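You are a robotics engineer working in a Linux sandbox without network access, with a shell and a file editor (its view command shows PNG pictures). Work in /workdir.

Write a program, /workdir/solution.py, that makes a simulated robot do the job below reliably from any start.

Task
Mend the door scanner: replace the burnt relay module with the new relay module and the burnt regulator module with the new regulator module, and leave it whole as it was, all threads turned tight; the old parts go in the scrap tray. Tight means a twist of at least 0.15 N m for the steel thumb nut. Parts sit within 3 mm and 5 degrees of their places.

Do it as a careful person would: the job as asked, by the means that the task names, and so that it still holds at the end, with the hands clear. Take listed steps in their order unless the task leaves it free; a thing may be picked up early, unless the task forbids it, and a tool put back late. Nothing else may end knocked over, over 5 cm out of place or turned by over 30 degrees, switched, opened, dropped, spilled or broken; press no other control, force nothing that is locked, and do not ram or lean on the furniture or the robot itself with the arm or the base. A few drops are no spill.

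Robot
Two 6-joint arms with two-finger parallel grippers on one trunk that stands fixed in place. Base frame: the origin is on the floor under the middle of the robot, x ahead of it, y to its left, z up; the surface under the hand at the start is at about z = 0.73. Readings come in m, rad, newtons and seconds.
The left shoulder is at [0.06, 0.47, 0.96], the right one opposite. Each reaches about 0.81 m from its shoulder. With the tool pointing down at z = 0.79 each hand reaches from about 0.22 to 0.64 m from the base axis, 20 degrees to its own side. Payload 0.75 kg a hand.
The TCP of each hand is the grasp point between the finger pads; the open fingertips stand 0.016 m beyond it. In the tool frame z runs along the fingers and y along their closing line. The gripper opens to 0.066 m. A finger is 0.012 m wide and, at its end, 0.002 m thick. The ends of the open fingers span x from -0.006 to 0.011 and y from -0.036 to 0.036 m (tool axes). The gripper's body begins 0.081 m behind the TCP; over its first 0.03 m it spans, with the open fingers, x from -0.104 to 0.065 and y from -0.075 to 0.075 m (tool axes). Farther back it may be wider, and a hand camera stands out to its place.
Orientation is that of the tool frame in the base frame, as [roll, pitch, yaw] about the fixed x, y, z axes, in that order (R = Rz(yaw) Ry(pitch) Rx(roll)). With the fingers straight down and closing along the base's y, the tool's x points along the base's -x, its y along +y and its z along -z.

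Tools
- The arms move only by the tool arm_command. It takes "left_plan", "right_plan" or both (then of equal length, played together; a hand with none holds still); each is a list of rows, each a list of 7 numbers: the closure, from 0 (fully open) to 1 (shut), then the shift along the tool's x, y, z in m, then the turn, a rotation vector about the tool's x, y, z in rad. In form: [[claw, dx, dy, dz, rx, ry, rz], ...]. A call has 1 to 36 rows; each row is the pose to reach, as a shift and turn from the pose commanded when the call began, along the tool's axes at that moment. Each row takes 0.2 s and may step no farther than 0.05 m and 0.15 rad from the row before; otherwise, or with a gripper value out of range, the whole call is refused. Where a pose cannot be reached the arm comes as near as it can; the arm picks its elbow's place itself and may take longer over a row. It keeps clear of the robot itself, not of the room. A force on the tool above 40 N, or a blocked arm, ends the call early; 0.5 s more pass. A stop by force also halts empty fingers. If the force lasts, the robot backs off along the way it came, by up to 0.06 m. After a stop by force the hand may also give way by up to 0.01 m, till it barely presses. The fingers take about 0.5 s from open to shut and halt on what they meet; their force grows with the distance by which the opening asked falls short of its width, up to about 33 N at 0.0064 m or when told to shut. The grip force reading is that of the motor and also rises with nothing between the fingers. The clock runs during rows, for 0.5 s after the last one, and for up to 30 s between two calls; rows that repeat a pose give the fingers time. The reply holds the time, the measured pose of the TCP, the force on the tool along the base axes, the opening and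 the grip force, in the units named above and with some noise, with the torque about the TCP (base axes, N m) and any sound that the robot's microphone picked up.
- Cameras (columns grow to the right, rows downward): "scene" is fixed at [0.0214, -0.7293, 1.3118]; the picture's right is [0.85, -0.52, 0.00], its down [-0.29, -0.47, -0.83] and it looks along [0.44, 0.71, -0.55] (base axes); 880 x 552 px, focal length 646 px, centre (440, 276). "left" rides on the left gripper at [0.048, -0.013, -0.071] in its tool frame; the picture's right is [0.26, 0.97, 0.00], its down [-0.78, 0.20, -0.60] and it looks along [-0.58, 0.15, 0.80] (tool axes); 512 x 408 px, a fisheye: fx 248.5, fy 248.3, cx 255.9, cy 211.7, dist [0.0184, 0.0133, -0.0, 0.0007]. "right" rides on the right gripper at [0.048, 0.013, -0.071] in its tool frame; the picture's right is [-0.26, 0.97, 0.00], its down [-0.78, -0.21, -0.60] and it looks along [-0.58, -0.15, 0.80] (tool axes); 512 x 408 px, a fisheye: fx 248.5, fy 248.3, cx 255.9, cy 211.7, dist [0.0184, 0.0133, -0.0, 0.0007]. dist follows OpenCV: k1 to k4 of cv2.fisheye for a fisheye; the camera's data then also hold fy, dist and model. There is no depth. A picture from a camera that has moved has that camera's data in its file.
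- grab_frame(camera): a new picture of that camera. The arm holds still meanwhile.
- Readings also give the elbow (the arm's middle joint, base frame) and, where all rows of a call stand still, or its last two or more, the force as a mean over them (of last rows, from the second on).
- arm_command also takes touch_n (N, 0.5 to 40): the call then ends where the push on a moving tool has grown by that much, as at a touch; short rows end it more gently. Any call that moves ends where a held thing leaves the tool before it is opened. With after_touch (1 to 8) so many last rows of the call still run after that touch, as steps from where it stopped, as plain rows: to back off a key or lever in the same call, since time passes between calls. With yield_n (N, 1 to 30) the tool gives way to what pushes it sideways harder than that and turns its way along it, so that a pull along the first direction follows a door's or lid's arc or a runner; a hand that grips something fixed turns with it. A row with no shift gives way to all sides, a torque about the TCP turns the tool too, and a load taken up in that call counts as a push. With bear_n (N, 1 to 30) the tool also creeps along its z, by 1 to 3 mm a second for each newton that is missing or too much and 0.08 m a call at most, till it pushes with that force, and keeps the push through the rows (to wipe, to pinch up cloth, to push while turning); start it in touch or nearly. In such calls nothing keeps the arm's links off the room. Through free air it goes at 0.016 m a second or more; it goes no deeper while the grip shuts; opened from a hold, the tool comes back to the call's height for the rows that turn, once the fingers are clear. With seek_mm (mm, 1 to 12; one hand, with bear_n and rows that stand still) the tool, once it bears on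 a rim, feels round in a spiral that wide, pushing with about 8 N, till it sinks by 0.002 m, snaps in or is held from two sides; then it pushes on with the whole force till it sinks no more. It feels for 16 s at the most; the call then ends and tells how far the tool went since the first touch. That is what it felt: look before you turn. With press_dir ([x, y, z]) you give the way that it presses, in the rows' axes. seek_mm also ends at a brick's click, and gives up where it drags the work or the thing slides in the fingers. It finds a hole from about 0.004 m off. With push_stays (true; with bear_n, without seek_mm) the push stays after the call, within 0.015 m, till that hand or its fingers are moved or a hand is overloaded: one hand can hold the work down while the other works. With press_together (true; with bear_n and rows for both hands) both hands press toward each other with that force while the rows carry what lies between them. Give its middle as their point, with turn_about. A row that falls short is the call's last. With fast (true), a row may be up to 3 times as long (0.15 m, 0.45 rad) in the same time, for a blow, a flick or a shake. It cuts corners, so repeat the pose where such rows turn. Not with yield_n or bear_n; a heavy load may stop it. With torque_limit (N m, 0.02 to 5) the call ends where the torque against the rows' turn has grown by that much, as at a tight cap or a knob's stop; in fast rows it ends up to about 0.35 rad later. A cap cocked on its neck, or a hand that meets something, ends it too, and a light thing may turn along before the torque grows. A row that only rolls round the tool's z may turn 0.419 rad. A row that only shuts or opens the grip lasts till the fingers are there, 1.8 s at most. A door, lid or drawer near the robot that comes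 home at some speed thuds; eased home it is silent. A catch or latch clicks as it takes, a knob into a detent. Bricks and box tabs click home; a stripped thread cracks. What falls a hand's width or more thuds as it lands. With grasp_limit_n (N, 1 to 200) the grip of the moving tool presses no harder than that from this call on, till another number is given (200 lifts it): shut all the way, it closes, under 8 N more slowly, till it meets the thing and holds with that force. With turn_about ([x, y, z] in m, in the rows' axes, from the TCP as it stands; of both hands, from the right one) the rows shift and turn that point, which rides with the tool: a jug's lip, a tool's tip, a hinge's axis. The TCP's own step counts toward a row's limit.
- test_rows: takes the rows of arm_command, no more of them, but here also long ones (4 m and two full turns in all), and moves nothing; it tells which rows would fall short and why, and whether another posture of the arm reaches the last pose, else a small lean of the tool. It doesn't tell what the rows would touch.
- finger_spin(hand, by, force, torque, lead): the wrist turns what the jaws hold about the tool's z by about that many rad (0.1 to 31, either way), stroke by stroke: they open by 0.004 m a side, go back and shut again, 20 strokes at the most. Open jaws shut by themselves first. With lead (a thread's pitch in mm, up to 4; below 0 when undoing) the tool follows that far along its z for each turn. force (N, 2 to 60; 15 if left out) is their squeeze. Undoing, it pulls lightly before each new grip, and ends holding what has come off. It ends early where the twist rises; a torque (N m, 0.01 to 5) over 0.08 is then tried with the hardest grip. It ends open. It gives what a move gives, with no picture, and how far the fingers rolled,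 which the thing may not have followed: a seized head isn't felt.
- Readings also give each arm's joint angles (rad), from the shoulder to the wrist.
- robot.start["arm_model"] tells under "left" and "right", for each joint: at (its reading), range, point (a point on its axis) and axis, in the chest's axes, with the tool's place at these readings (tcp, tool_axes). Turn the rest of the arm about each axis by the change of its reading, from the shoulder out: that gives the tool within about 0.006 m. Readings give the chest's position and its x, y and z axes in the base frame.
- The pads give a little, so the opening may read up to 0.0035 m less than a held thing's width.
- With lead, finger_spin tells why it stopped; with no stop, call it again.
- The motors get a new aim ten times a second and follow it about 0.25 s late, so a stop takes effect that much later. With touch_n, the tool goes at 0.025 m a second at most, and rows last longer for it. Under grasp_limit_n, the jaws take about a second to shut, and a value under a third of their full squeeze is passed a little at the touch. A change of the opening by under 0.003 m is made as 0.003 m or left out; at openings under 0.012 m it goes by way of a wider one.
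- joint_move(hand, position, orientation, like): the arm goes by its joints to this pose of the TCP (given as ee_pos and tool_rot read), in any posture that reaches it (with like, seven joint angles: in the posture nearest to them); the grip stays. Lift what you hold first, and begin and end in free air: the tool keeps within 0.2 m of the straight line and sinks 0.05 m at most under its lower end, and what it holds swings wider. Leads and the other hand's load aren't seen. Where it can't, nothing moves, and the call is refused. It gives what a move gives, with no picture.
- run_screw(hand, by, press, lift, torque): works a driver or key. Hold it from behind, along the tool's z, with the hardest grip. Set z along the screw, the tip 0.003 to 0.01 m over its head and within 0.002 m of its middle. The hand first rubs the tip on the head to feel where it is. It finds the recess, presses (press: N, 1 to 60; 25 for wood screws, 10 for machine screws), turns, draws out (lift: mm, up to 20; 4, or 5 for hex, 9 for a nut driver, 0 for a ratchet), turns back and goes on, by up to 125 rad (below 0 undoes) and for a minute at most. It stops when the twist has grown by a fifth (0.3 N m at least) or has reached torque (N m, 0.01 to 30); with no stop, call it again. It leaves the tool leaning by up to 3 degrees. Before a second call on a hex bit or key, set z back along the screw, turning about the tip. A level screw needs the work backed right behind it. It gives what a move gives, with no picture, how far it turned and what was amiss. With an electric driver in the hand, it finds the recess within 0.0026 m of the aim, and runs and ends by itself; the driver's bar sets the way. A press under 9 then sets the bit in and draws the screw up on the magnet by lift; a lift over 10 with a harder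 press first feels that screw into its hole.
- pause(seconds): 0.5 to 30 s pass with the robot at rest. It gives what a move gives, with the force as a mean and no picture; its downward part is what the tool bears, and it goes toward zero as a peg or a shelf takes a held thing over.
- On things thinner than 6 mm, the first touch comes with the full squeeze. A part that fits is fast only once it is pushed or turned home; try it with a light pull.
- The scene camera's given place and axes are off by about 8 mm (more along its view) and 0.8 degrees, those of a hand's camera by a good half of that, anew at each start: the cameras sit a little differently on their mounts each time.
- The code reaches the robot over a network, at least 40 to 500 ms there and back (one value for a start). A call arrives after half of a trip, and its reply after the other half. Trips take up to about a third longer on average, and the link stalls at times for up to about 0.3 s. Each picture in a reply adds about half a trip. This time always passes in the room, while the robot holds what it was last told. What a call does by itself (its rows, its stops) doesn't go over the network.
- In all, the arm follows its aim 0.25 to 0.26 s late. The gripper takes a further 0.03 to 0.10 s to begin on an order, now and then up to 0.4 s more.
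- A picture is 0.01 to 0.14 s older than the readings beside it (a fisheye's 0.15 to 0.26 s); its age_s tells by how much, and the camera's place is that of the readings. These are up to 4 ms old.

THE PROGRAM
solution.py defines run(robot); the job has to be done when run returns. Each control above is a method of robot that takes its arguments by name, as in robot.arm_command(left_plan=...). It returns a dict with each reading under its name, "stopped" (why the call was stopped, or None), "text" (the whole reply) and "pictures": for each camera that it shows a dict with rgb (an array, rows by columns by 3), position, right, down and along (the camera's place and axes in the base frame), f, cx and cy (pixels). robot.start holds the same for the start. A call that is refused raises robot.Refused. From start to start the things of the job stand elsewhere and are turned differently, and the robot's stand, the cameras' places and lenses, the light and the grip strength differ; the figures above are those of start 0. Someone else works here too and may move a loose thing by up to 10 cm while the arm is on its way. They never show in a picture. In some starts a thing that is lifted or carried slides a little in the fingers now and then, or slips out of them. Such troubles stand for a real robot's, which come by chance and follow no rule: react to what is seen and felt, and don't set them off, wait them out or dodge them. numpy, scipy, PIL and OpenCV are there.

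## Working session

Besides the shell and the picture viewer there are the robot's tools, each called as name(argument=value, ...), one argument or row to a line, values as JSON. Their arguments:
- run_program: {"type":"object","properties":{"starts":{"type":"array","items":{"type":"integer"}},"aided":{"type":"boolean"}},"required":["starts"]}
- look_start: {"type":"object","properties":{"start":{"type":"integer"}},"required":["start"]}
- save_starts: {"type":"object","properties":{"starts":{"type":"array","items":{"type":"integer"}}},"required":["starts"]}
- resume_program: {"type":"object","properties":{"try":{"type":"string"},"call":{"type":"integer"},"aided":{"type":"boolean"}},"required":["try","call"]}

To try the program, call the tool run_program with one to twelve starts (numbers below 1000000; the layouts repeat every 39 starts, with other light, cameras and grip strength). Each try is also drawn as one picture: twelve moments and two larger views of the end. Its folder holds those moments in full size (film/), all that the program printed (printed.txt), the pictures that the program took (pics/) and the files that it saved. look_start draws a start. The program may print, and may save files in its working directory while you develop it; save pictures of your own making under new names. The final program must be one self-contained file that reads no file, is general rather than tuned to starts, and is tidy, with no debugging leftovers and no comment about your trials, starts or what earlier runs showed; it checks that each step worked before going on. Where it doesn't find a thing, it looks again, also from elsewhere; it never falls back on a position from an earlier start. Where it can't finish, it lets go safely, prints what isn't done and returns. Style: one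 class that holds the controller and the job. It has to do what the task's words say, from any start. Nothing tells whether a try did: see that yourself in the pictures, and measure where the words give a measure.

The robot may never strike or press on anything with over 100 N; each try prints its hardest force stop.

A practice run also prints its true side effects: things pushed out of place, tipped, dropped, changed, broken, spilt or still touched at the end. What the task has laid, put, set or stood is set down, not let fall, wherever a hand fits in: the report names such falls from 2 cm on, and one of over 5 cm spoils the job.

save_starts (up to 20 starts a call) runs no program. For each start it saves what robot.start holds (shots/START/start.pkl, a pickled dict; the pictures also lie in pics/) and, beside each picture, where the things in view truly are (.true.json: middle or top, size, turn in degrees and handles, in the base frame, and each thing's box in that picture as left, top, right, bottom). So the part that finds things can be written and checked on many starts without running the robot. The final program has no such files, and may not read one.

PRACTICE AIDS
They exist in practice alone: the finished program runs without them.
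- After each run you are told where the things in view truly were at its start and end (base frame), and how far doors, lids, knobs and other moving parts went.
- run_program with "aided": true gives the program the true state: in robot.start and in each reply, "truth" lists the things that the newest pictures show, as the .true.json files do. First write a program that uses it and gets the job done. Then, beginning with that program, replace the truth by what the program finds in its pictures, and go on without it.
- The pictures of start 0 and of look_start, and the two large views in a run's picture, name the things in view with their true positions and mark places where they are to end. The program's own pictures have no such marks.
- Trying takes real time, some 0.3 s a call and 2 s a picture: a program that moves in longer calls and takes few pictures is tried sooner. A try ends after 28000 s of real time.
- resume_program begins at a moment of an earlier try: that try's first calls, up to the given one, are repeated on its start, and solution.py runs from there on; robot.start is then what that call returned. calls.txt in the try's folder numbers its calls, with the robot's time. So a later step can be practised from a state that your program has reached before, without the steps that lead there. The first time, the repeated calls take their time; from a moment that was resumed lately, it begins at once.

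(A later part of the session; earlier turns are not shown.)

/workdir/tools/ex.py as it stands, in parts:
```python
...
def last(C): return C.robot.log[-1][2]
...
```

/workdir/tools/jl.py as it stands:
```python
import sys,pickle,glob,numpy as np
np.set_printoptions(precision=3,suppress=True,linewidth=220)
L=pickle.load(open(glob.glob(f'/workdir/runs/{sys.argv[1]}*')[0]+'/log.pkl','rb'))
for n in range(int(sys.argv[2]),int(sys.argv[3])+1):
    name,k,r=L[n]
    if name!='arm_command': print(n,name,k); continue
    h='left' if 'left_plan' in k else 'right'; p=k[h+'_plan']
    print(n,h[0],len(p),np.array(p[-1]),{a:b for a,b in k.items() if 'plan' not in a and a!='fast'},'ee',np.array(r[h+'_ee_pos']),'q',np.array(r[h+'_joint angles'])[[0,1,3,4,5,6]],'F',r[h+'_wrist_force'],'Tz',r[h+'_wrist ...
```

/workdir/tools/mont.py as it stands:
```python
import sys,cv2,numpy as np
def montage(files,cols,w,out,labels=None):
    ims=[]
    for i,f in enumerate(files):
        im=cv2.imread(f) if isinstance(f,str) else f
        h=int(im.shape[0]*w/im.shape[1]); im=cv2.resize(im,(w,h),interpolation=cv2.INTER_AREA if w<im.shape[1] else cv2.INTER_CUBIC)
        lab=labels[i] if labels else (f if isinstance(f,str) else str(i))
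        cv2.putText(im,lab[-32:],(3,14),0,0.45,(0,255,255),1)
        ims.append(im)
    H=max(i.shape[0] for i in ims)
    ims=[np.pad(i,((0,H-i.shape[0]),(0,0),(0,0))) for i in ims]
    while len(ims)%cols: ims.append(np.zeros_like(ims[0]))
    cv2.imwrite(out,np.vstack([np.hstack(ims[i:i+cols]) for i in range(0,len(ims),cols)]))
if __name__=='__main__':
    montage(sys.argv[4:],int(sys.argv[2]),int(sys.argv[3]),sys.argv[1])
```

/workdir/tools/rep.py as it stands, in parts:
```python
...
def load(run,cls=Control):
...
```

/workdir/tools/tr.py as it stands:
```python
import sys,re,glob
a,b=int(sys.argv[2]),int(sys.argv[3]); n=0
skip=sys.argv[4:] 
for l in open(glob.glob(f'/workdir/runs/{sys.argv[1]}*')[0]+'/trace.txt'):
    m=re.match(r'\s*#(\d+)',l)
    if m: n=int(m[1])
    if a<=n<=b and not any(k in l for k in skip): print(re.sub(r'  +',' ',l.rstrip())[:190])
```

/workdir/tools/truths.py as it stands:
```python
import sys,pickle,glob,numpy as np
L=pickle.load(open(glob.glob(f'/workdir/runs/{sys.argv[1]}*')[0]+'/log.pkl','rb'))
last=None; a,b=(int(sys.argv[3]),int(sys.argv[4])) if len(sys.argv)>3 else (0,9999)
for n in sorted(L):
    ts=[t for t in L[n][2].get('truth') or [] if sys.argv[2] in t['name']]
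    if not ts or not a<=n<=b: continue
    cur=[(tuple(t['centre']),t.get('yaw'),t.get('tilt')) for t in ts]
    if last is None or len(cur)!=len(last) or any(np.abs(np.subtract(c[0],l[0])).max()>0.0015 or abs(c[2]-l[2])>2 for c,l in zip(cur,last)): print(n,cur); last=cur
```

run_program(
  starts=[9,10,11,12,13,15,17,19,20,21,22,24],
  aided=true,
)

```text
start 9: the program ran to its end; ended at 1271 s after 783 calls; force stops 0; side effects: none; picture: runs/028_start9/film.png
truly, at the start (base frame, m): scanner cover middle [0.468, 0.035, 0.774], turned -90.0 degrees; new relay module middle [0.361, 0.226, 0.753], turned -101.0 degrees; new regulator module middle [0.328, 0.349, 0.753], turned -108.0 degrees; steel thumb nut middle [0.468, 0.101, 0.808], turned -90.0 degrees; steel thumb nut middle [0.468, -0.031, 0.808], turned -90.0 degrees; door scrap top [0.379, -0.265, 0.745], turned -90.0 degrees; scrap tray middle [0.379, -0.265, 0.755], turned -90.0 degrees; scanner back plate middle [0.468, 0.035, 0.776], turned -90.0 degrees; grey project board middle [0.456, 0.035, 0.735], turned -90.0 degrees
truly, at the end (base frame, m): scanner cover middle [0.468, 0.035, 0.774], turned -90.0 degrees; steel thumb nut middle [0.467, 0.102, 0.808], turned -71.0 degrees; steel thumb nut middle [0.468, -0.03, 0.808], turned -66.0 degrees; burnt relay module middle [0.404, -0.228, 0.757], turned -87.0 degrees; burnt regulator module middle [0.38, -0.296, 0.757], turned -91.0 degrees; door scrap top [0.379, -0.265, 0.745], turned -90.0 degrees; scrap tray middle [0.379, -0.265, 0.755], turned -90.0 degrees; scanner back plate middle [0.468, 0.036, 0.776], turned -90.0 degrees; grey project board middle [0.456, 0.035, 0.735], turned -90.0 degrees
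SUMMARY
#783 The scanner is mended.
END calls 783 time 1270.8 cpu 55.795433878

start 10: the program ran to its end; ended at 1371 s after 798 calls; force stops 0; side effects: none; picture: runs/028_start10/film.png
truly, at the start (base frame, m): scanner cover middle [0.468, 0.035, 0.774], turned -90.0 degrees; new relay module middle [0.311, 0.102, 0.753], turned 43.0 degrees; new regulator module middle [0.332, 0.304, 0.753], turned 107.0 degrees; steel thumb nut middle [0.468, 0.101, 0.808], turned -90.0 degrees; steel thumb nut middle [0.468, -0.031, 0.808], turned -90.0 degrees; door scrap top [0.379, -0.265, 0.745], turned -90.0 degrees; scrap tray middle [0.379, -0.265, 0.755], turned -90.0 degrees; scanner back plate middle [0.468, 0.035, 0.776], turned -90.0 degrees; grey project board middle [0.456, 0.035, 0.735], turned -90.0 degrees
truly, at the end (base frame, m): scanner cover middle [0.468, 0.036, 0.774], turned -89.0 degrees; steel thumb nut middle [0.466, 0.103, 0.808], turned -69.0 degrees; steel thumb nut middle [0.469, -0.029, 0.808], turned -64.0 degrees; burnt relay module middle [0.38, -0.232, 0.757], turned -90.0 degrees; burnt regulator module middle [0.381, -0.297, 0.757], turned -90.0 degrees; door scrap top [0.379, -0.265, 0.745], turned -90.0 degrees; scrap tray middle [0.379, -0.265, 0.755], turned -90.0 degrees; scanner back plate middle [0.467, 0.037, 0.776], turned -89.0 degrees; grey project board middle [0.456, 0.035, 0.735], turned -90.0 degrees
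SUMMARY
#532 Trouble: the cover isn't where it was
#798 The scanner is mended.
END calls 798 time 1371.3 cpu 57.841513956

start 11: the program ran to its end; ended at 1229 s after 715 calls; force stops 0; side effects: none; picture: runs/028_start11/film.png
truly, at the start (base frame, m): scanner cover middle [0.418, -0.015, 0.774], turned -90.0 degrees; new relay module middle [0.418, 0.171, 0.753], turned 101.0 degrees; new regulator module middle [0.375, 0.315, 0.753], turned -175.0 degrees; steel thumb nut middle [0.419, 0.051, 0.808], turned -90.0 degrees; steel thumb nut middle [0.419, -0.081, 0.808], turned -90.0 degrees; door scrap top [0.329, -0.315, 0.745], turned -90.0 degrees; scanner back plate middle [0.418, -0.015, 0.776], turned -90.0 degrees; grey project board middle [0.406, -0.015, 0.735], turned -90.0 degrees; scrap tray middle [0.329, -0.315, 0.755], turned -90.0 degrees; leaflet middle [0.68, -0.093, 0.863], turned -90.0 degrees
truly, at the end (base frame, m): scanner cover middle [0.419, -0.016, 0.774], turned -90.0 degrees; steel thumb nut middle [0.419, 0.05, 0.808], turned -64.0 degrees; steel thumb nut middle [0.419, -0.082, 0.808], turned -68.0 degrees; burnt relay module middle [0.328, -0.282, 0.757], turned -90.0 degrees; burnt regulator module middle [0.327, -0.347, 0.757], turned -90.0 degrees; door scrap top [0.329, -0.315, 0.745], turned -90.0 degrees; scrap tray middle [0.329, -0.315, 0.755], turned -90.0 degrees; scanner back plate middle [0.419, -0.016, 0.776], turned -90.0 degrees; grey project board middle [0.406, -0.015, 0.735], turned -90.0 degrees; leaflet middle [0.68, -0.093, 0.863], turned -90.0 degrees
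SUMMARY
#321 Trouble: the new relay isn't where it was
#715 The scanner is mended.
END calls 715 time 1229.1 cpu 52.993403904

start 12: the program ran to its end; ended at 1432 s after 848 calls; force stops 0; side effects: none; picture: runs/028_start12/film.png
truly, at the start (base frame, m): scanner cover middle [0.418, -0.065, 0.774], turned -90.0 degrees; new relay module middle [0.264, 0.11, 0.753], turned -97.0 degrees; new regulator module middle [0.362, 0.181, 0.753], turned -107.0 degrees; steel thumb nut middle [0.418, 0.001, 0.808], turned -90.0 degrees; steel thumb nut middle [0.418, -0.131, 0.808], turned -90.0 degrees; door scrap top [0.329, -0.365, 0.745], turned -90.0 degrees; scrap tray middle [0.329, -0.365, 0.755], turned -90.0 degrees; scanner back plate middle [0.418, -0.065, 0.776], turned -90.0 degrees; grey project board middle [0.406, -0.065, 0.735], turned -90.0 degrees; leaflet middle [0.683, -0.066, 0.863], turned -90.0 degrees
truly, at the end (base frame, m): scanner cover middle [0.419, -0.062, 0.774], turned -91.0 degrees; steel thumb nut middle [0.419, 0.003, 0.808], turned -74.0 degrees; steel thumb nut middle [0.419, -0.129, 0.808], turned -86.0 degrees; burnt relay module middle [0.33, -0.332, 0.757], turned -91.0 degrees; burnt regulator module middle [0.331, -0.397, 0.757], turned -90.0 degrees; door scrap top [0.329, -0.365, 0.745], turned -90.0 degrees; scrap tray middle [0.329, -0.365, 0.755], turned -90.0 degrees; scanner back plate middle [0.419, -0.063, 0.776], turned -90.0 degrees; grey project board middle [0.406, -0.065, 0.735], turned -90.0 degrees; leaflet middle [0.683, -0.066, 0.863], turned -90.0 degrees; blue plug middle [0.424, 0.692, 0.736], turned 90.0 degrees
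SUMMARY
#848 The scanner is mended.
END calls 848 time 1431.4 cpu 52.834799826

start 13: the program ran to its end; ended at 1282 s after 749 calls; force stops 0; side effects: none; picture: runs/028_start13/film.png
truly, at the start (base frame, m): scanner cover middle [0.468, 0.035, 0.774], turned -90.0 degrees; new relay module middle [0.302, 0.186, 0.753], turned 91.0 degrees; new regulator module middle [0.375, 0.337, 0.753], turned 112.0 degrees; steel thumb nut middle [0.468, 0.101, 0.808], turned -90.0 degrees; steel thumb nut middle [0.468, -0.031, 0.808], turned -90.0 degrees; door scrap top [0.379, -0.265, 0.745], turned -90.0 degrees; scanner back plate middle [0.468, 0.035, 0.776], turned -90.0 degrees; grey project board middle [0.456, 0.035, 0.735], turned -90.0 degrees; scrap tray middle [0.379, -0.265, 0.755], turned -90.0 degrees; leaflet middle [0.733, 0.048, 0.863], turned -88.0 degrees
truly, at the end (base frame, m): scanner cover middle [0.469, 0.031, 0.774], turned -90.0 degrees; steel thumb nut middle [0.469, 0.097, 0.808], turned -75.0 degrees; steel thumb nut middle [0.469, -0.035, 0.808], turned -66.0 degrees; burnt relay module middle [0.383, -0.234, 0.757], turned -91.0 degrees; burnt regulator module middle [0.385, -0.296, 0.757], turned -90.0 degrees; door scrap top [0.379, -0.265, 0.745], turned -90.0 degrees; scrap tray middle [0.379, -0.265, 0.755], turned -90.0 degrees; grey project board middle [0.456, 0.035, 0.735], turned -90.0 degrees; scanner back plate middle [0.469, 0.031, 0.776], turned -90.0 degrees
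SUMMARY
#210 Trouble: the right hand was stopped: stopped in row 5 (right hand): the held thing left the tool; the commanded pose is now the measured one
#749 The scanner is mended.
END calls 749 time 1281.4 cpu 52.067908460999995

start 15: the program ran to its end; ended at 1250 s after 733 calls; force stops 0; side effects: none; picture: runs/028_start15/film.png
truly, at the start (base frame, m): scanner cover middle [0.418, 0.035, 0.774], turned -90.0 degrees; new relay module middle [0.318, 0.171, 0.753], turned -76.0 degrees; new regulator module middle [0.29, 0.267, 0.753], turned 25.0 degrees; steel thumb nut middle [0.418, 0.101, 0.808], turned -90.0 degrees; steel thumb nut middle [0.418, -0.031, 0.808], turned -90.0 degrees; door scrap top [0.329, -0.265, 0.745], turned -90.0 degrees; scrap tray middle [0.329, -0.265, 0.755], turned -90.0 degrees; scanner back plate middle [0.418, 0.035, 0.776], turned -90.0 degrees; grey project board middle [0.406, 0.035, 0.735], turned -90.0 degrees; leaflet middle [0.686, 0.075, 0.863], turned -90.0 degrees
truly, at the end (base frame, m): scanner cover middle [0.417, 0.034, 0.774], turned -90.0 degrees; steel thumb nut middle [0.416, 0.099, 0.808], turned -73.0 degrees; steel thumb nut middle [0.416, -0.033, 0.808], turned -65.0 degrees; burnt relay module middle [0.33, -0.231, 0.757], turned -90.0 degrees; burnt regulator module middle [0.33, -0.295, 0.757], turned -90.0 degrees; door scrap top [0.329, -0.265, 0.745], turned -90.0 degrees; scrap tray middle [0.329, -0.265, 0.755], turned -90.0 degrees; scanner back plate middle [0.416, 0.033, 0.776], turned -90.0 degrees; grey project board middle [0.406, 0.035, 0.735], turned -90.0 degrees; leaflet middle [0.686, 0.075, 0.863], turned -90.0 degrees
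SUMMARY
#390 Trouble: the new regulator isn't where it was
#733 The scanner is mended.
END calls 733 time 1249.6 cpu 54.665327413

start 17: the program ran to its end; ended at 1266 s after 720 calls; force stops 0; side effects: none; picture: runs/028_start17/film.png
truly, at the start (base frame, m): scanner cover middle [0.468, 0.035, 0.774], turned -90.0 degrees; new relay module middle [0.463, 0.173, 0.753], turned -71.0 degrees; new regulator module middle [0.31, 0.309, 0.753], turned 107.0 degrees; steel thumb nut middle [0.468, 0.101, 0.808], turned -90.0 degrees; steel thumb nut middle [0.468, -0.031, 0.808], turned -90.0 degrees; door scrap top [0.379, -0.265, 0.745], turned -90.0 degrees; scanner back plate middle [0.468, 0.035, 0.776], turned -90.0 degrees; scrap tray middle [0.379, -0.265, 0.755], turned -90.0 degrees; grey project board middle [0.456, 0.035, 0.735], turned -90.0 degrees; leaflet middle [0.73, 0.06, 0.863], turned -90.0 degrees
truly, at the end (base frame, m): scanner cover middle [0.467, 0.035, 0.774], turned -90.0 degrees; steel thumb nut middle [0.467, 0.101, 0.808], turned -62.0 degrees; steel thumb nut middle [0.467, -0.031, 0.808], turned -69.0 degrees; burnt relay module middle [0.379, -0.233, 0.757], turned -90.0 degrees; burnt regulator module middle [0.379, -0.296, 0.757], turned -90.0 degrees; door scrap top [0.378, -0.265, 0.745], turned -90.0 degrees; scrap tray middle [0.378, -0.265, 0.755], turned -90.0 degrees; scanner back plate middle [0.467, 0.035, 0.776], turned -90.0 degrees; grey project board middle [0.456, 0.035, 0.735], turned -90.0 degrees
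SUMMARY
#720 The scanner is mended.
END calls 720 time 1266.3 cpu 55.705546086

start 19: the program ran to its end; ended at 1246 s after 810 calls; force stops 0; side effects: none; picture: runs/028_start19/film.png
truly, at the start (base frame, m): scanner cover middle [0.468, 0.035, 0.774], turned -90.0 degrees; new relay module middle [0.33, 0.134, 0.753], turned 102.0 degrees; new regulator module middle [0.408, 0.291, 0.753], turned -22.0 degrees; steel thumb nut middle [0.468, 0.101, 0.808], turned -90.0 degrees; steel thumb nut middle [0.468, -0.031, 0.808], turned -90.0 degrees; door scrap top [0.379, -0.265, 0.745], turned -90.0 degrees; scrap tray middle [0.379, -0.265, 0.755], turned -90.0 degrees; scanner back plate middle [0.468, 0.035, 0.776], turned -90.0 degrees; grey project board middle [0.456, 0.035, 0.735], turned -90.0 degrees
truly, at the end (base frame, m): scanner cover middle [0.469, 0.035, 0.774], turned -90.0 degrees; steel thumb nut middle [0.469, 0.102, 0.808], turned -65.0 degrees; steel thumb nut middle [0.47, -0.03, 0.808], turned -68.0 degrees; burnt relay module middle [0.377, -0.232, 0.757], turned -90.0 degrees; burnt regulator module middle [0.377, -0.297, 0.757], turned -90.0 degrees; door scrap top [0.379, -0.265, 0.745], turned -90.0 degrees; scrap tray middle [0.379, -0.265, 0.755], turned -90.0 degrees; scanner back plate middle [0.469, 0.036, 0.776], turned -90.0 degrees; grey project board middle [0.456, 0.035, 0.735], turned -90.0 degrees
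SUMMARY
#810 The scanner is mended.
END calls 810 time 1245.9 cpu 50.408444546

start 20: the program ran to its end; ended at 1315 s after 815 calls; force stops 0; side effects: none; picture: runs/028_start20/film.png
truly, at the start (base frame, m): scanner cover middle [0.418, -0.115, 0.774], turned -90.0 degrees; new relay module middle [0.384, 0.044, 0.753], turned -52.0 degrees; new regulator module middle [0.34, 0.186, 0.753], turned 37.0 degrees; steel thumb nut middle [0.418, -0.049, 0.808], turned -90.0 degrees; steel thumb nut middle [0.418, -0.181, 0.808], turned -90.0 degrees; door scrap top [0.329, -0.415, 0.745], turned -90.0 degrees; scanner back plate middle [0.418, -0.115, 0.776], turned -90.0 degrees; grey project board middle [0.406, -0.115, 0.735], turned -90.0 degrees; scrap tray middle [0.329, -0.415, 0.755], turned -90.0 degrees; leaflet middle [0.684, -0.121, 0.863], turned -91.0 degrees
truly, at the end (base frame, m): scanner cover middle [0.42, -0.111, 0.774], turned -90.0 degrees; steel thumb nut middle [0.42, -0.045, 0.808], turned -71.0 degrees; steel thumb nut middle [0.419, -0.177, 0.808], turned -66.0 degrees; burnt relay module middle [0.329, -0.382, 0.757], turned -90.0 degrees; burnt regulator module middle [0.331, -0.447, 0.757], turned -90.0 degrees; door scrap top [0.329, -0.415, 0.745], turned -90.0 degrees; scrap tray middle [0.329, -0.415, 0.755], turned -90.0 degrees; scanner back plate middle [0.42, -0.111, 0.776], turned -90.0 degrees; grey project board middle [0.406, -0.115, 0.735], turned -90.0 degrees; leaflet middle [0.684, -0.121, 0.863], turned -91.0 degrees; blue plug middle [0.424, 0.642, 0.736], turned 90.0 degrees
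SUMMARY
#815 The scanner is mended.
END calls 815 time 1315.2 cpu 57.300933203

start 21: the program ran to its end; ended at 1218 s after 764 calls; force stops 0; side effects: none; picture: runs/028_start21/film.png
truly, at the start (base frame, m): scanner cover middle [0.418, -0.015, 0.774], turned -90.0 degrees; new relay module middle [0.35, 0.069, 0.753], turned -92.0 degrees; new regulator module middle [0.343, 0.327, 0.753], turned 137.0 degrees; steel thumb nut middle [0.418, 0.051, 0.808], turned -90.0 degrees; steel thumb nut middle [0.418, -0.081, 0.808], turned -90.0 degrees; door scrap top [0.329, -0.315, 0.745], turned -90.0 degrees; scanner back plate middle [0.418, -0.015, 0.776], turned -90.0 degrees; grey project board middle [0.406, -0.015, 0.735], turned -90.0 degrees; scrap tray middle [0.329, -0.315, 0.755], turned -90.0 degrees; leaflet middle [0.682, -0.022, 0.863], turned -90.0 degrees
truly, at the end (base frame, m): scanner cover middle [0.415, -0.015, 0.774], turned -91.0 degrees; steel thumb nut middle [0.415, 0.052, 0.808], turned -72.0 degrees; steel thumb nut middle [0.412, -0.08, 0.808], turned -64.0 degrees; burnt relay module middle [0.329, -0.28, 0.757], turned -90.0 degrees; burnt regulator module middle [0.326, -0.346, 0.757], turned -90.0 degrees; door scrap top [0.329, -0.315, 0.745], turned -90.0 degrees; scrap tray middle [0.329, -0.315, 0.755], turned -90.0 degrees; scanner back plate middle [0.414, -0.014, 0.776], turned -91.0 degrees; grey project board middle [0.406, -0.015, 0.735], turned -90.0 degrees; leaflet middle [0.682, -0.022, 0.863], turned -90.0 degrees
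SUMMARY
#764 The scanner is mended.
END calls 764 time 1218.3 cpu 56.724043016

start 22: the program ran to its end; ended at 1368 s after 788 calls; force stops 0; side effects: none; picture: runs/028_start22/film.png
truly, at the start (base frame, m): scanner cover middle [0.468, 0.035, 0.774], turned -90.0 degrees; new relay module middle [0.49, 0.224, 0.753], turned 87.0 degrees; new regulator module middle [0.431, 0.297, 0.753], turned -151.0 degrees; steel thumb nut middle [0.469, 0.101, 0.808], turned -90.0 degrees; steel thumb nut middle [0.469, -0.031, 0.808], turned -90.0 degrees; door scrap top [0.379, -0.265, 0.745], turned -90.0 degrees; scrap tray middle [0.379, -0.265, 0.755], turned -90.0 degrees; scanner back plate middle [0.468, 0.035, 0.776], turned -90.0 degrees; grey project board middle [0.456, 0.035, 0.735], turned -90.0 degrees; leaflet middle [0.726, 0.035, 0.863], turned -90.0 degrees
truly, at the end (base frame, m): scanner cover middle [0.469, 0.032, 0.774], turned -91.0 degrees; steel thumb nut middle [0.469, 0.097, 0.808], turned -67.0 degrees; steel thumb nut middle [0.468, -0.035, 0.808], turned -70.0 degrees; burnt relay module middle [0.381, -0.233, 0.757], turned -91.0 degrees; burnt regulator module middle [0.38, -0.296, 0.757], turned -91.0 degrees; door scrap top [0.379, -0.265, 0.745], turned -90.0 degrees; scrap tray middle [0.379, -0.265, 0.755], turned -90.0 degrees; grey project board middle [0.456, 0.035, 0.735], turned -90.0 degrees; scanner back plate middle [0.468, 0.031, 0.776], turned -91.0 degrees
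SUMMARY
#430 Trouble: the camera doesn't make out the held clamp
#788 The scanner is mended.
END calls 788 time 1368.0 cpu 51.315075596999996

start 24: the program ran to its end; ended at 1820 s after 1006 calls; force stops 0; side effects: none; picture: runs/028_start24/film.png
truly, at the start (base frame, m): scanner cover middle [0.418, -0.015, 0.774], turned -90.0 degrees; new relay module middle [0.445, 0.158, 0.753], turned 125.0 degrees; new regulator module middle [0.268, 0.28, 0.753], turned 52.0 degrees; steel thumb nut middle [0.418, 0.051, 0.808], turned -90.0 degrees; steel thumb nut middle [0.418, -0.081, 0.808], turned -90.0 degrees; door scrap top [0.329, -0.315, 0.745], turned -90.0 degrees; scanner back plate middle [0.418, -0.015, 0.776], turned -90.0 degrees; grey project board middle [0.406, -0.015, 0.735], turned -90.0 degrees; scrap tray middle [0.329, -0.315, 0.755], turned -90.0 degrees; leaflet middle [0.681, -0.039, 0.863], turned -89.0 degrees
truly, at the end (base frame, m): scanner cover middle [0.377, 0.002, 0.774], turned -88.0 degrees; steel thumb nut middle [0.375, 0.067, 0.808], turned 7.0 degrees; steel thumb nut middle [0.374, -0.174, 0.748], turned 148.0 degrees; burnt relay module middle [0.328, -0.3, 0.757], turned -90.0 degrees; burnt regulator module middle [0.328, -0.366, 0.757], turned -90.0 degrees; door scrap top [0.329, -0.315, 0.745], turned -90.0 degrees; scrap tray middle [0.329, -0.315, 0.755], turned -90.0 degrees; scanner back plate middle [0.377, 0.001, 0.776], turned -88.0 degrees; grey project board middle [0.406, -0.015, 0.735], turned -90.0 degrees
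SUMMARY
#169 Trouble: the left hand was stopped: stopped in row 5 (left hand): the held thing left the tool; the commanded pose is now the measured one
#750 Trouble: the left nut doesn't get tight
#813 Trouble: the left nut doesn't get tight
#876 Trouble: the left nut doesn't get tight
#939 Trouble: the left nut doesn't get tight
#1002 Trouble: the left nut doesn't get tight
#1006 Not done: screw the left nut tight; screw the right nut tight; put the scanner back in its place
END calls 1006 time 1820.2 cpu 66.213759281
```

```bash
cd /workdir; python3 tools/tr.py 028_start24 166 180 match; python3 tools/tr.py 028_start24 668 700 match; python3 tools/jl.py 028_start24 688 752 | cut -c1-210 | awk 'NR%2==0' | head -32;  python3 tools/truths.py 028_start24 nut 660 760 | cut -c1-120
```

```text
#168 set_down left left nut (374.4,173.9,0.0|-41.9,t0.0)
 #169 STOPPED stopped in row 5 (left hand): the held thing left the tool; the commanded pose is now the measured one
Trouble: the left hand was stopped: stopped in row 5 (left hand): the held thing left the tool; the commanded pose is now the measured one
#169 free_hands
#170 grip l 18 () -> 17.9
#172 seek [array([0.4, 0.2, 0.7])]
#172 look_over left [0.4 0.2 0.7] 0.17 0
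#174 see l left nut: ok 0.91 d[ 0.3 0.1 -0.4][ 0.5 -0.9 -0.1] (399.2,160.0,-0.4|-0.1,t1.0) err[-2.9 2.9 -0.4] dyaw 157.9 tilt 180
#174 ===== STEP 5 take_off_nut ['right nut'] t=322
#178 see r scanner: ok 0.71 d[-0.6 0.8 -0.1][ 0. -0.1 0.1] (375.4,1.8,0.0|1.9,t0.0) err[-1.6 2.8 0.5] dyaw 0.9 tilt 0
#180 settle r 2 calls miss[0.4 1.3 0. ][ 0.9 -0.3 0.1]
#668 grip l 36 () -> 36.3
#671 see l scanner: ok 0.58 d[-0.2 0.3 -0.2][ 0. -0.1 0.1] (374.4,1.7,0.0|2.0,t0.0) err[-1.6 2.7 0.5] dyaw 0.0 tilt 0
#671 settle l 0 calls miss[-0.5 -0.2 -0.2][-0. 0.1 0.1]
#672 grip l 0 (14,) -> 21.4
#675 grip l 36 () -> 36.3
#678 see l scanner: ok 0.62 d[0.1 1.2 0. ][ 0. -0. 0.4] (374.4,2.8,0.0|2.5,t0.0) err[-1.6 1.8 0.5] dyaw 0.5 tilt 0
#678 settle l 0 calls miss[-0.6 0. -0.1][ 0. 0.1 -0.1]
#679 grip l 0 (14,) -> 21.4
#682 grip l 36 () -> 36.3
#685 see l scanner: ok 0.63 d[ 0.1 0.5 -0.1][ 0. -0. 0.2] (374.4,3.2,0.0|2.6,t0.0) err[-1.6 2.2 0.5] dyaw 0.6 tilt 0
#685 settle l 0 calls miss[-0.1 0.4 -1. ][-0.1 0.1 0. ]
#686 grip l 0 (14,) -> 21.4
#689 grip l 36 () -> 36.3
#692 see l scanner: ok 0.6 d[-0. -0.1 -0.1][-0. -0. 0.1] (374.4,3.2,0.0|2.7,t0.0) err[-1.6 2.2 0.5] dyaw 0.7 tilt 0
#692 settle l 0 calls miss[ 0.5 -0.5 0.3][-0. -0.1 0.1]
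#693 grip l 0 (14,) -> 21.4
#695 tighten left left nut
#696 grip l 36 () -> 36.6
#699 see l scanner: ok 0.64 d[-0.2 0.2 -0.2][ 0. -0. 0.] (374.2,3.4,0.0|2.7,t0.0) err[-1.8 2.4 0.5] dyaw 0.7 tilt 0
#699 settle l 0 calls miss[ 0.7 -0.3 0.3][-0.2 -0. -0. ]
#700 grip l 0 (200,) -> 21.2
689 l 2 [ 0.455  0.    -0.    -0.     0.     0.     0.   ] {'grasp_limit_n': 200} ee [0.371 0.072 0.824] q [ 0.904  0.693  1.323  0.012  1.141 -2.793] F [-2.0, 2.3, 0.2] Tz 0.01 w 0.0363 
691 l 11 [ 0.455  0.005 -0.002 -0.012  0.03   0.    -2.514] {} ee [0.372 0.073 0.823] q [0.899 0.695 1.325 0.016 1.14  2.8  ] F [2.7, -3.9, -2.4] Tz -0.02 w 0.0363 
693 l 2 [ 1.  0. -0. -0.  0.  0.  0.] {'grasp_limit_n': 14} ee [0.372 0.073 0.823] q [0.901 0.693 1.325 0.014 1.14  2.805] F [4.9, -5.4, -0.6] Tz 0.02 w 0.0214 
695 l 11 [ 1.     0.005  0.002 -0.012 -0.03  -0.     2.515] {} ee [0.37  0.072 0.823] q [ 0.906  0.695  1.323  0.01   1.141 -2.793] F [-0.1, -0.4, -0.3] Tz -0.04 w 0.0214 
697 l 11 [ 0.455  0.004 -0.     0.013  0.032  0.01  -3.083] {} ee [0.375 0.069 0.819] q [0.901 0.719 1.29  0.012 1.155 0.276] F [-2.9, 3.3, 1.1] Tz -0.04 w 0.0366 
699 grab_frame {'camera': 'left'}
701 l 25 [ 1.     0.004  0.     0.014 -0.03   0.006  2.982] {'torque_limit': 0.12} ee [0.375 0.067 0.822] q [ 0.902  0.714  1.29   0.014  1.148 -0.166] F [-2.3, 3.7, 2.5] Tz 0.0 w 0.0212 
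703 l 2 [ 0.455  0.    -0.    -0.     0.     0.     0.   ] {'grasp_limit_n': 200} ee [0.37  0.072 0.822] q [ 0.904  0.693  1.33   0.01   1.134 -2.791] F [2.3, -2.8, -1.6] Tz 0.04 w 0.0361 
705 l 11 [ 0.455  0.005 -0.002 -0.013  0.029  0.001 -2.513] {} ee [0.372 0.073 0.822] q [0.899 0.696 1.326 0.012 1.136 2.806] F [2.8, -3.5, -2.0] Tz -0.02 w 0.0361 
707 l 2 [ 1.  0.  0. -0.  0.  0.  0.] {'grasp_limit_n': 200} ee [0.372 0.073 0.822] q [0.901 0.693 1.33  0.014 1.133 2.805] F [2.2, -0.7, 0.3] Tz 0.01 w 0.0214 
709 l 24 [ 1.     0.004  0.002 -0.012 -0.03  -0.003  2.616] {'torque_limit': 0.12} ee [0.37  0.071 0.822] q [ 0.904  0.695  1.328  0.012  1.129 -2.791] F [4.6, -7.4, 0.4] Tz -0.01 w 0.0214 
711 l 11 [ 0.455  0.004 -0.001  0.012  0.034  0.011 -3.085] {} ee [0.375 0.07  0.819] q [0.901 0.717 1.293 0.01  1.152 0.276] F [-2.3, 2.0, -0.5] Tz 0.0 w 0.0363 
713 grab_frame {'camera': 'left'}
715 l 25 [ 1.     0.004 -0.     0.013 -0.033  0.008  2.982] {'torque_limit': 0.12} ee [0.375 0.066 0.821] q [ 0.904  0.721  1.281  0.014  1.157 -0.173] F [-2.9, 2.5, 2.7] Tz -0.02 w 0.0216 
717 l 2 [ 0.455  0.     0.    -0.     0.     0.     0.   ] {'grasp_limit_n': 200} ee [0.37  0.071 0.821] q [ 0.906  0.695  1.328  0.012  1.131 -2.793] F [0.7, -0.1, -0.6] Tz 0.0 w 0.0357 
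719 l 11 [ 0.455  0.005 -0.001 -0.013  0.028  0.    -2.515] {} ee [0.371 0.073 0.821] q [0.899 0.693 1.333 0.016 1.129 2.798] F [5.9, -6.9, -1.9] Tz -0.01 w 0.0357 
721 l 2 [ 0.455 -0.003 -0.003  0.013 -0.006 -0.02  -0.006] {} ee [0.372 0.073 0.821] q [0.901 0.693 1.333 0.016 1.126 2.805] F [-1.8, 2.1, 2.2] Tz 0.06 w 0.0357 
723 l 25 [ 1.     0.008  0.002  0.     0.002 -0.003  2.988] {'torque_limit': 0.12} ee [0.374 0.066 0.821] q [ 0.904  0.716  1.29   0.016  1.148 -0.168] F [-0.8, -1.0, 4.1] Tz 0.07 w 0.0216 
725 l 2 [ 0.455  0.    -0.    -0.     0.     0.     0.   ] {'grasp_limit_n': 200} ee [0.37  0.072 0.822] q [ 0.904  0.698  1.321  0.01   1.141 -2.787] F [-1.7, 1.8, -0.8] Tz 0.02 w 0.0357 
727 l 8 [ 0.455  0.002  0.004 -0.013  0.005 -0.026 -1.626] {} ee [0.377 0.069 0.822] q [0.897 0.716 1.286 0.012 1.157 0.997] F [6.2, -7.9, -2.5] Tz 0.02 w 0.0357 
729 l 2 [ 0.455  0.001  0.002  0.008 -0.015  0.009 -0.002] {} ee [0.377 0.07  0.822] q [0.895 0.716 1.29  0.016 1.154 0.998] F [1.6, -2.0, 0.9] Tz -0.02 w 0.0357 
731 l 3 [ 1.     0.002 -0.002 -0.004  0.007 -0.007  0.036] {} ee [0.377 0.07  0.821] q [0.895 0.714 1.293 0.014 1.152 0.97 ] F [6.5, -8.3, -0.8] Tz 0.02 w 0.0216 
733 l 3 [ 1.    0.   -0.   -0.   -0.    0.    0.03] {} ee [0.377 0.07  0.821] q [0.895 0.714 1.293 0.014 1.15  0.916] F [-0.7, 0.3, 0.1] Tz 0.04 w 0.0216 
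735 l 3 [ 1.    -0.    -0.001 -0.006  0.008 -0.007  0.03 ] {} ee [0.377 0.07  0.821] q [0.897 0.714 1.293 0.014 1.152 0.859] F [1.2, -1.9, 2.0] Tz 0.05 w 0.0216 
737 l 3 [ 1.    -0.001 -0.002 -0.008  0.011 -0.01   0.03 ] {} ee [0.377 0.07  0.821] q [0.897 0.714 1.292 0.012 1.152 0.799] F [-3.7, 3.9, -0.2] Tz 0.01 w 0.0216 
739 l 3 [ 1.    -0.    -0.    -0.006  0.007 -0.008  0.03 ] {} ee [0.377 0.069 0.821] q [0.897 0.716 1.292 0.012 1.152 0.74 ] F [3.1, -4.5, 1.7] Tz 0.05 w 0.0216 
741 l 3 [ 1.     0.    -0.     0.     0.     0.     0.029] {} ee [0.377 0.069 0.822] q [0.897 0.716 1.29  0.012 1.154 0.686] F [-2.3, 3.1, -0.6] Tz 0.06 w 0.0216 
743 l 3 [ 1.    -0.    -0.    -0.006  0.006 -0.008  0.029] {} ee [0.377 0.069 0.821] q [0.897 0.716 1.29  0.012 1.152 0.625] F [0.7, -1.4, -0.1] Tz 0.03 w 0.0216 
745 l 3 [ 1.     0.    -0.     0.     0.     0.     0.029] {} ee [0.377 0.069 0.821] q [0.899 0.716 1.288 0.012 1.154 0.567] F [-2.8, 2.9, -0.4] Tz 0.04 w 0.0216 
747 l 3 [ 1.     0.    -0.002 -0.006  0.005 -0.009  0.031] {} ee [0.377 0.069 0.821] q [0.899 0.717 1.288 0.012 1.154 0.511] F [2.3, -2.1, 3.3] Tz 0.05 w 0.0216 
749 l 3 [ 1.    -0.001  0.001 -0.     0.    -0.     0.025] {} ee [0.377 0.069 0.821] q [0.899 0.717 1.286 0.012 1.154 0.454] F [1.3, -1.5, 0.7] Tz 0.03 w 0.0216 
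751 l 2 [ 0.4  0.   0.  -0.   0.   0.   0. ] {'grasp_limit_n': 200} ee [0.377 0.069 0.821] q [0.899 0.717 1.288 0.012 1.154 0.429] F [-0.4, -1.0, 0.8] Tz -0.02 w 0.0396 
660 [((0.375, 0.065, 0.808), -61.0, 180), ((0.374, -0.174, 0.748), 148.0, 0)]
673 [((0.372, 0.067, 0.808), 149.0, 179), ((0.374, -0.174, 0.748), 148.0, 0)]
674 [((0.374, 0.066, 0.808), 6.0, 180), ((0.374, -0.174, 0.748), 148.0, 0)]
686 [((0.372, 0.067, 0.808), 37.0, 180), ((0.374, -0.174, 0.748), 148.0, 0)]
```

```bash
cd /workdir; python3 tools/jl.py 028_start24 165 169 | cut -c1-150; python3 tools/tr.py 028_start13 207 216 match; python3 tools/jl.py 028_start13 208 210 | cut -c1-150; python3 tools/tr.py 028_start22 418 445 match; python3 tools/truths.py 028_start22 clamp 400 445;  python3 tools/truths.py 028_start9 'burnt relay' | tail -8; python3 tools/tr.py 028_start24 615 640 match | grep 'left nut' | head -4; python3 tools/rp.py 028_start24 4 174:left 618:left 620:left 671
```

```text
165 l 7 [ 1.     0.004  0.003  0.009  0.016 -0.009 -1.79 ] {} ee [0.375 0.066 0.828] q [ 0.904  0.712  1.271  0.012  1.175 -1.014] F [-3.0, 4.8, 0.0] 
166 l 6 [ 1.     0.001  0.003 -0.     0.001  0.001 -1.02 ] {} ee [0.378 0.065 0.829] q [0.901 0.716 1.26  0.014 1.182 0.009] F [-5.9, 6.6, 0.4] Tz 0.0
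167 l 8 [ 1.    -0.002 -0.003 -0.034  0.001 -0.025  0.005] {} ee [0.378 0.065 0.847] q [0.901 0.696 1.232 0.014 1.236 0.007] F [-0.2, -0.3, -4.8] Tz -
168 grab_frame {'camera': 'left'}
169 l 7 [ 1.     0.085  0.071  0.008 -0.003  0.005 -0.155] {} ee [0.38  0.162 0.847] q [0.759 0.469 1.641 0.017 1.042 0.005] F [-0.8, 0.7, -1.1] Tz 0.
#207 set_down right right nut (481.4,-228.6,0.0|29.2,t0.0)
#209 see r right nut: ok 0.98 d[ 0.8 0.4 -0.2][-0.1 0.1 0. ] (482.4,-227.8,82.1|29.1,t0.5) err[-5.5 -4.9 0.2] dyaw 168.1 tilt 1
 #210 STOPPED stopped in row 5 (right hand): the held thing left the tool; the commanded pose is now the measured one
Trouble: the right hand was stopped: stopped in row 5 (right hand): the held thing left the tool; the commanded pose is now the measured one
#210 free_hands
#211 grip r 18 () -> 18.0
#213 seek [array([ 0.5, -0.2, 0.7])]
#213 look_over right [ 0.5 -0.2 0.7] 0.17 0
#215 see r right nut: ok 0.94 d[-0.1 -0.1 -0.9][-0.3 0.8 -0. ] (484.0,-228.9,-0.8|-0.0,t0.9) err[-4.9 -5.9 -0.8] dyaw 132.0 tilt 0
#215 ===== STEP 6 take_off ['cover'] t=418
#215 move cover (496.4,106.4,0.0|0.0,t0.0)
#216 pick left cover (0.0,0.0,-702.0|0.0,t0.0)
208 r 10 [ 1.     0.062 -0.186  0.018 -0.002  0.007  0.393] {} ee [ 0.49  -0.222  0.844] q [ 0.518  0.628  1.372  0.01   1.143 -0.002] F [-2.6, -1.4, 
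209 grab_frame {'camera': 'right'}
210 r 8 [ 1.     0.002  0.001  0.081  0.007  0.004 -0.007] {} ee [ 0.491 -0.221  0.788] q [ 0.52   0.719  1.412  0.012  1.007 -0.002] F [0.0, -0.2, 2.
#418 see l clamp: ok 0.49 d[-0. -0. 0.1][-0.1 0. 0. ] (372.4,1.3,78.4|1.8,t0.2) err[-2.6 -0.7 -0.1] dyaw -0.2 tilt 0
#418 see l scanner: ok 0.62 d[0. 0. 0.][ 0. 0. -0.] (374.7,2.2,0.0|1.5,t0.0) err[-2.3 -0.8 0.5] dyaw 0.5 tilt 0
#426 settle l 8 calls miss[ 0.8 -0.8 -0.2][-0.1 -0.2 0. ]
#428 see l clamp: ok 0.49 d[-0. 0.1 -0.1][0.2 0.1 0. ] (373.9,3.2,67.2|1.4,t0.8) err[-2.9 -0. -0.3] dyaw 0.4 tilt 0
#428 see l scanner: ok 0.67 d[-0. 0. 0.1][-0. 0. -0.] (374.7,2.2,0.0|1.5,t0.0) err[-2.3 -0.8 0.5] dyaw 0.5 tilt 0
#430 see l clamp: NO 0.31 d[-0. -0.1 -0. ][0. 0. 0.] (375.1,1.9,7.3|1.4,t0.1) err[-1.8 -0.1 -0.2] dyaw 0.4 tilt 1
#430 see l clamp: NO 0.27 d[ 0.1 -1.4 0.4][ 0.5 0.1 -0.1] (375.1,1.9,7.3|1.4,t0.1) err[-1.8 -0.1 -0.2] dyaw 0.4 tilt 1
Trouble: the camera doesn't make out the held clamp
#430 free_hands
#430 set_down left clamp (478.1,86.7,0.0|0.0,t0.0)
#433 see l clamp: ok 0.53 d[-0.1 0. 0.1][-0.2 0.1 0.1] (478.3,86.7,83.6|0.3,t0.6) err[-2.6 0.9 0.1] dyaw 0.3 tilt 1
#434 settle l 1 calls miss[ 0.6 1.3 -1.2][ 0.3 -0. -0.1]
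#435 release left clamp None (477.1,84.4,0.0|0.2,t0.0)
#436 grip l 35 () -> 34.8
#438 grip l 35 () -> 34.8
#441 seek []
#441 pick left clamp (0.0,0.0,-713.0|0.0,t0.0)
#444 see l clamp: ok 0.69 d[-0.2 -0.1 -0.1][ 0. -0. 0.1] (477.0,84.3,0.0|0.3,t0.0) err[-3. 0.3 0.5] dyaw 0.3 tilt 0
400 [((0.48, 0.085, 0.76), -90.0, 0)]
414 [((0.482, 0.084, 0.843), -90.0, 0)]
415 [((0.378, 0.004, 0.847), -89.0, 0)]
417 [((0.375, 0.002, 0.839), -88.0, 0)]
419 [((0.378, 0.002, 0.835), -89.0, 1)]
422 [((0.378, 0.002, 0.833), -89.0, 1)]
424 [((0.378, 0.001, 0.835), -89.0, 1)]
425 [((0.377, 0.002, 0.832), -89.0, 0)]
426 [((0.377, 0.003, 0.834), -89.0, 0)]
427 [((0.377, 0.003, 0.828), -89.0, 0)]
429 [((0.377, 0.002, 0.768), -89.0, 1)]
431 [((0.378, 0.001, 0.844), -89.0, 1)]
432 [((0.481, 0.086, 0.844), -90.0, 1)]
434 [((0.48, 0.085, 0.764), -90.0, 1)]
435 [((0.48, 0.084, 0.762), -90.0, 1)]
436 [((0.48, 0.084, 0.76), -90.0, 0)]
247 [((0.368, 0.018, 0.763), -91.0, 0)]
318 [((0.368, 0.018, 0.766), -91.0, 0)]
319 [((0.368, 0.019, 0.789), -90.0, 0)]
321 [((0.368, 0.019, 0.836), -90.0, 1)]
322 [((0.376, -0.229, 0.837), -90.0, 1)]
324 [((0.378, -0.229, 0.757), -90.0, 0)]
327 [((0.373, -0.23, 0.758), -90.0, 25)]
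328 [((0.404, -0.228, 0.757), -87.0, 103)]
#617 see l left nut: ok 0.38 d[ 0. -0.1 0. ][ 0.1 -0. -0. ] (371.8,67.9,69.7|109.6,t0.3) err[-1.1 1.9 -2.3] dyaw 119.6 tilt 168
#625 see l left nut: ok 0.41 d[ 0. -0. 0.][ 0.2 0. -0. ] (372.1,68.5,70.0|109.5,t0.5) err[-1.9 2.4 -2. ] dyaw 119.5 tilt 168
#634 see l left nut: ok 0.39 d[0. 0. 0.1][ 0.1 -0. -0. ] (372.6,66.7,69.3|109.5,t0.3) err[-1.4 1.7 -2.6] dyaw 119.5 tilt 168
```

View /workdir/view/m1.png

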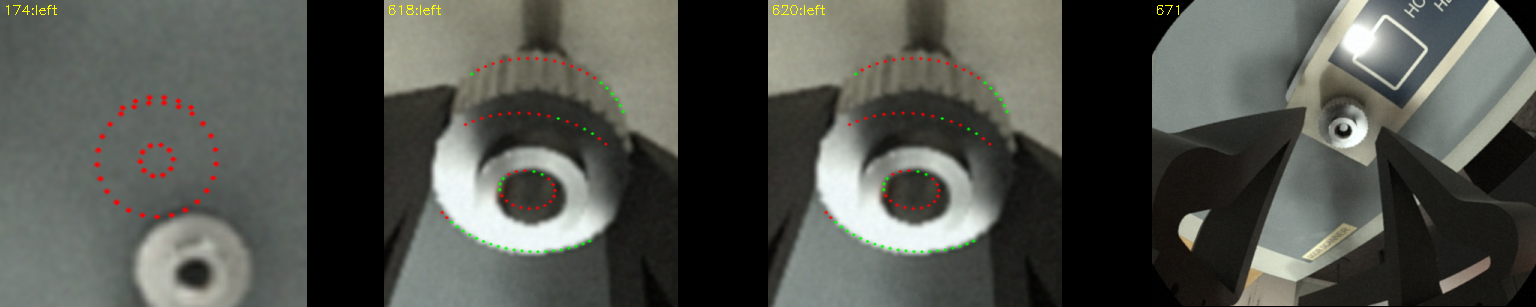

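```bash
cd /workdir; python3 tools/jl.py 028_start9 323 329 | cut -c1-200; python3 tools/tr.py 028_start9 320 329; grep "tray" runs/028_start24/trace.txt | cut -c1-160| head -8
cat > tools/who.py <<'E'
import sys,pickle,glob,numpy as np
np.set_printoptions(precision=3,suppress=True)
for d in sorted(sum((glob.glob(f'/workdir/runs/{p}*') for p in sys.argv[1:]),[])):
    L=pickle.load(open(d+'/log.pkl','rb')); last={}; hist=[]
    for n in sorted(L):
        r=L[n][2]
        if 'left_ee_pos' in r: hist.append((n,np.array(r['left_ee_pos']),np.array(r['right_ee_pos'])))
        for t in r.get('truth') or []:
            if 'centre' not in t or 'nut' in t['name']: continue
            c=np.array(t['centre']); k=t['name']
            if k in last:
                n0,c0,y0=last[k]; dist=np.linalg.norm((c-c0)[:2])
                near=[min(np.linalg.norm(a-c0),np.linalg.norm(b-c0)) for m,a,b in hist if n0<=m<=n]
                if 0.03<dist<0.11 and abs(c[2]-c0[2])<0.013 and c[2]<0.775 and min(near,default=1)>0.03 and 'plate' not in k: print(d[-11:],k,n0,n,c0,'->',c,'turn',t['yaw']-y0,'tilt',t['tilt'],'nearest',np.array(near[-4:]))
            last[k]=(n,c,t['yaw'])
E
python3 tools/who.py 025 027 028; python3 tools/rp.py 028_start24 2 $(grep -m1 -A0 "see r scrap tray" runs/028_start24/trace.txt | cut -d' ' -f1 | tr -d '#'):tray $(grep "see r scrap tray" runs/028_start24/trace.txt | tail -1 | cut -d' ' -f1 | tr -d '#'):tray:s
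```

```text
323 grab_frame {'camera': 'right'}
324 r 8 [ 1.    -0.043  0.005  0.077  0.003 -0.029  0.01 ] {} ee [ 0.387 -0.243  0.776] q [0.393 0.456 2.105 0.913 0.564 1.258] F [-4.2, -2.5, 4.7] Tz 0.03 w 0.0144 
325 r 2 [ 1.     0.001  0.001 -0.009 -0.017  0.002 -0.007] {} ee [ 0.387 -0.245  0.776] q [0.393 0.45  2.108 0.908 0.557 1.255] F [4.5, 1.5, -3.8] Tz 0.01 w 0.0144 
326 r 4 [ 1.    -0.006 -0.004  0.01   0.026 -0.011  0.009] {} ee [ 0.387 -0.244  0.776] q [0.393 0.452 2.108 0.916 0.555 1.246] F [-1.1, -1.9, 9.2] Tz 0.01 w 0.0144 
327 r 2 [ 0.509  0.     0.    -0.     0.     0.     0.   ] {'grasp_limit_n': 200} ee [ 0.385 -0.245  0.772] q [0.393 0.463 2.108 0.916 0.555 1.246] F [-2.0, -1.3, 1.3] Tz -0.03 w 0.0322 
328 r 6 [ 0.509  0.019 -0.002 -0.032 -0.013  0.014 -0.015] {} ee [ 0.385 -0.245  0.802] q [0.391 0.379 2.11  0.829 0.613 1.346] F [3.2, 1.8, -3.8] Tz -0.1 w 0.0322 
329 l 6 [ 0.136  0.055 -0.004 -0.092  0.05   0.055  0.007] {} ee [0.368 0.081 0.832] q [0.763 0.517 1.696 0.539 0.726 1.946] F [0.0, 0.4, -3.5] Tz 0.08 w 0.057 
#320 match scanner 0.66 (372.1,-4.9,0.9|-0.5,t0.3)
#320 set_down right burnt relay (383.5,-227.5,4.0|0.2,t0.0)
#323 see r burnt relay: NO 0.32 d[-0.1 0.2 0.7][0.2 0. 0. ] (381.8,-225.3,86.6|0.3,t0.9) err[5.8 3.5 2.5] dyaw 0.3 tilt 1
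#323 see r burnt relay: NO 0.26 d[-0. -3.1 1.5][ 1.5 0. -0. ] (381.8,-225.3,86.6|0.3,t0.9) err[5.8 3.5 2.5] dyaw 0.3 tilt 1
#325 settle r 2 calls miss[-0.2 -1.2 -0.3][ 0.1 0.5 -0. ]
#326 release right burnt relay None (383.5,-226.1,4.0|0.2,t0.0)
#327 grip r 32 () -> 32.2
#9   match scrap tray 0.09 (339.3,-318.3,-0.6|17.8,t1.0)
#9   match scrap tray 0.04 (329.4,-260.8,-0.6|28.7,t0.7)
#9   match scrap tray 0.51 (329.2,-352.1,-6.4|0.4,t1.3)
#9   see r scrap tray: ok 0.52 d[-1.5 -0.2 -0.1][ 0.  -0.   0.1] (328.8,-348.4,0.0|0.7,t0.0) err[ -0.2 -33.4   0. ] dyaw 0.7 tilt 0
#319 see r scrap tray: NO 0.33 d[-0.6  0.1 -0.4][ 0.  0. -0.] (331.5,-349.6,0.0|0.7,t0.0) err[  2.5 -34.6   0. ] dyaw 0.7 tilt 0
#319 see r scrap tray: ok 0.44 d[-0.8 16.7 -0.4][ 0. -0. -0.] (330.9,-333.0,0.0|0.6,t0.0) err[  1.9 -18.    0. ] dyaw 0.6 tilt 0
#392 see r scrap tray: ok 0.42 d[0.2 1.6 0. ][ 0.1 -0.  -0. ] (331.5,-332.1,0.0|0.7,t0.0) err[  2.5 -17.1   0. ] dyaw 0.7 tilt 0
/025_start0 new regulator module 46 47 [0.328 0.154 0.753] -> [0.38  0.234 0.752] turn 15.0 tilt 100 nearest [0.074]
#392 see r scrap tray: ok 0.42 d[0.2 1.6 0. ][ 0.1 -0.  -0. ] (331.5,-332.1,0.0|0.7,t0.0) err[  2.5 -17.1   0. ] dyaw 0.7 tilt 0Traceback (most recent call last):
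  File "/workdir/tools/who.py", line 15, in <module>
    last[k]=(n,c,t['yaw'])
                 ~^^^^^^^
KeyError: 'yaw'
```

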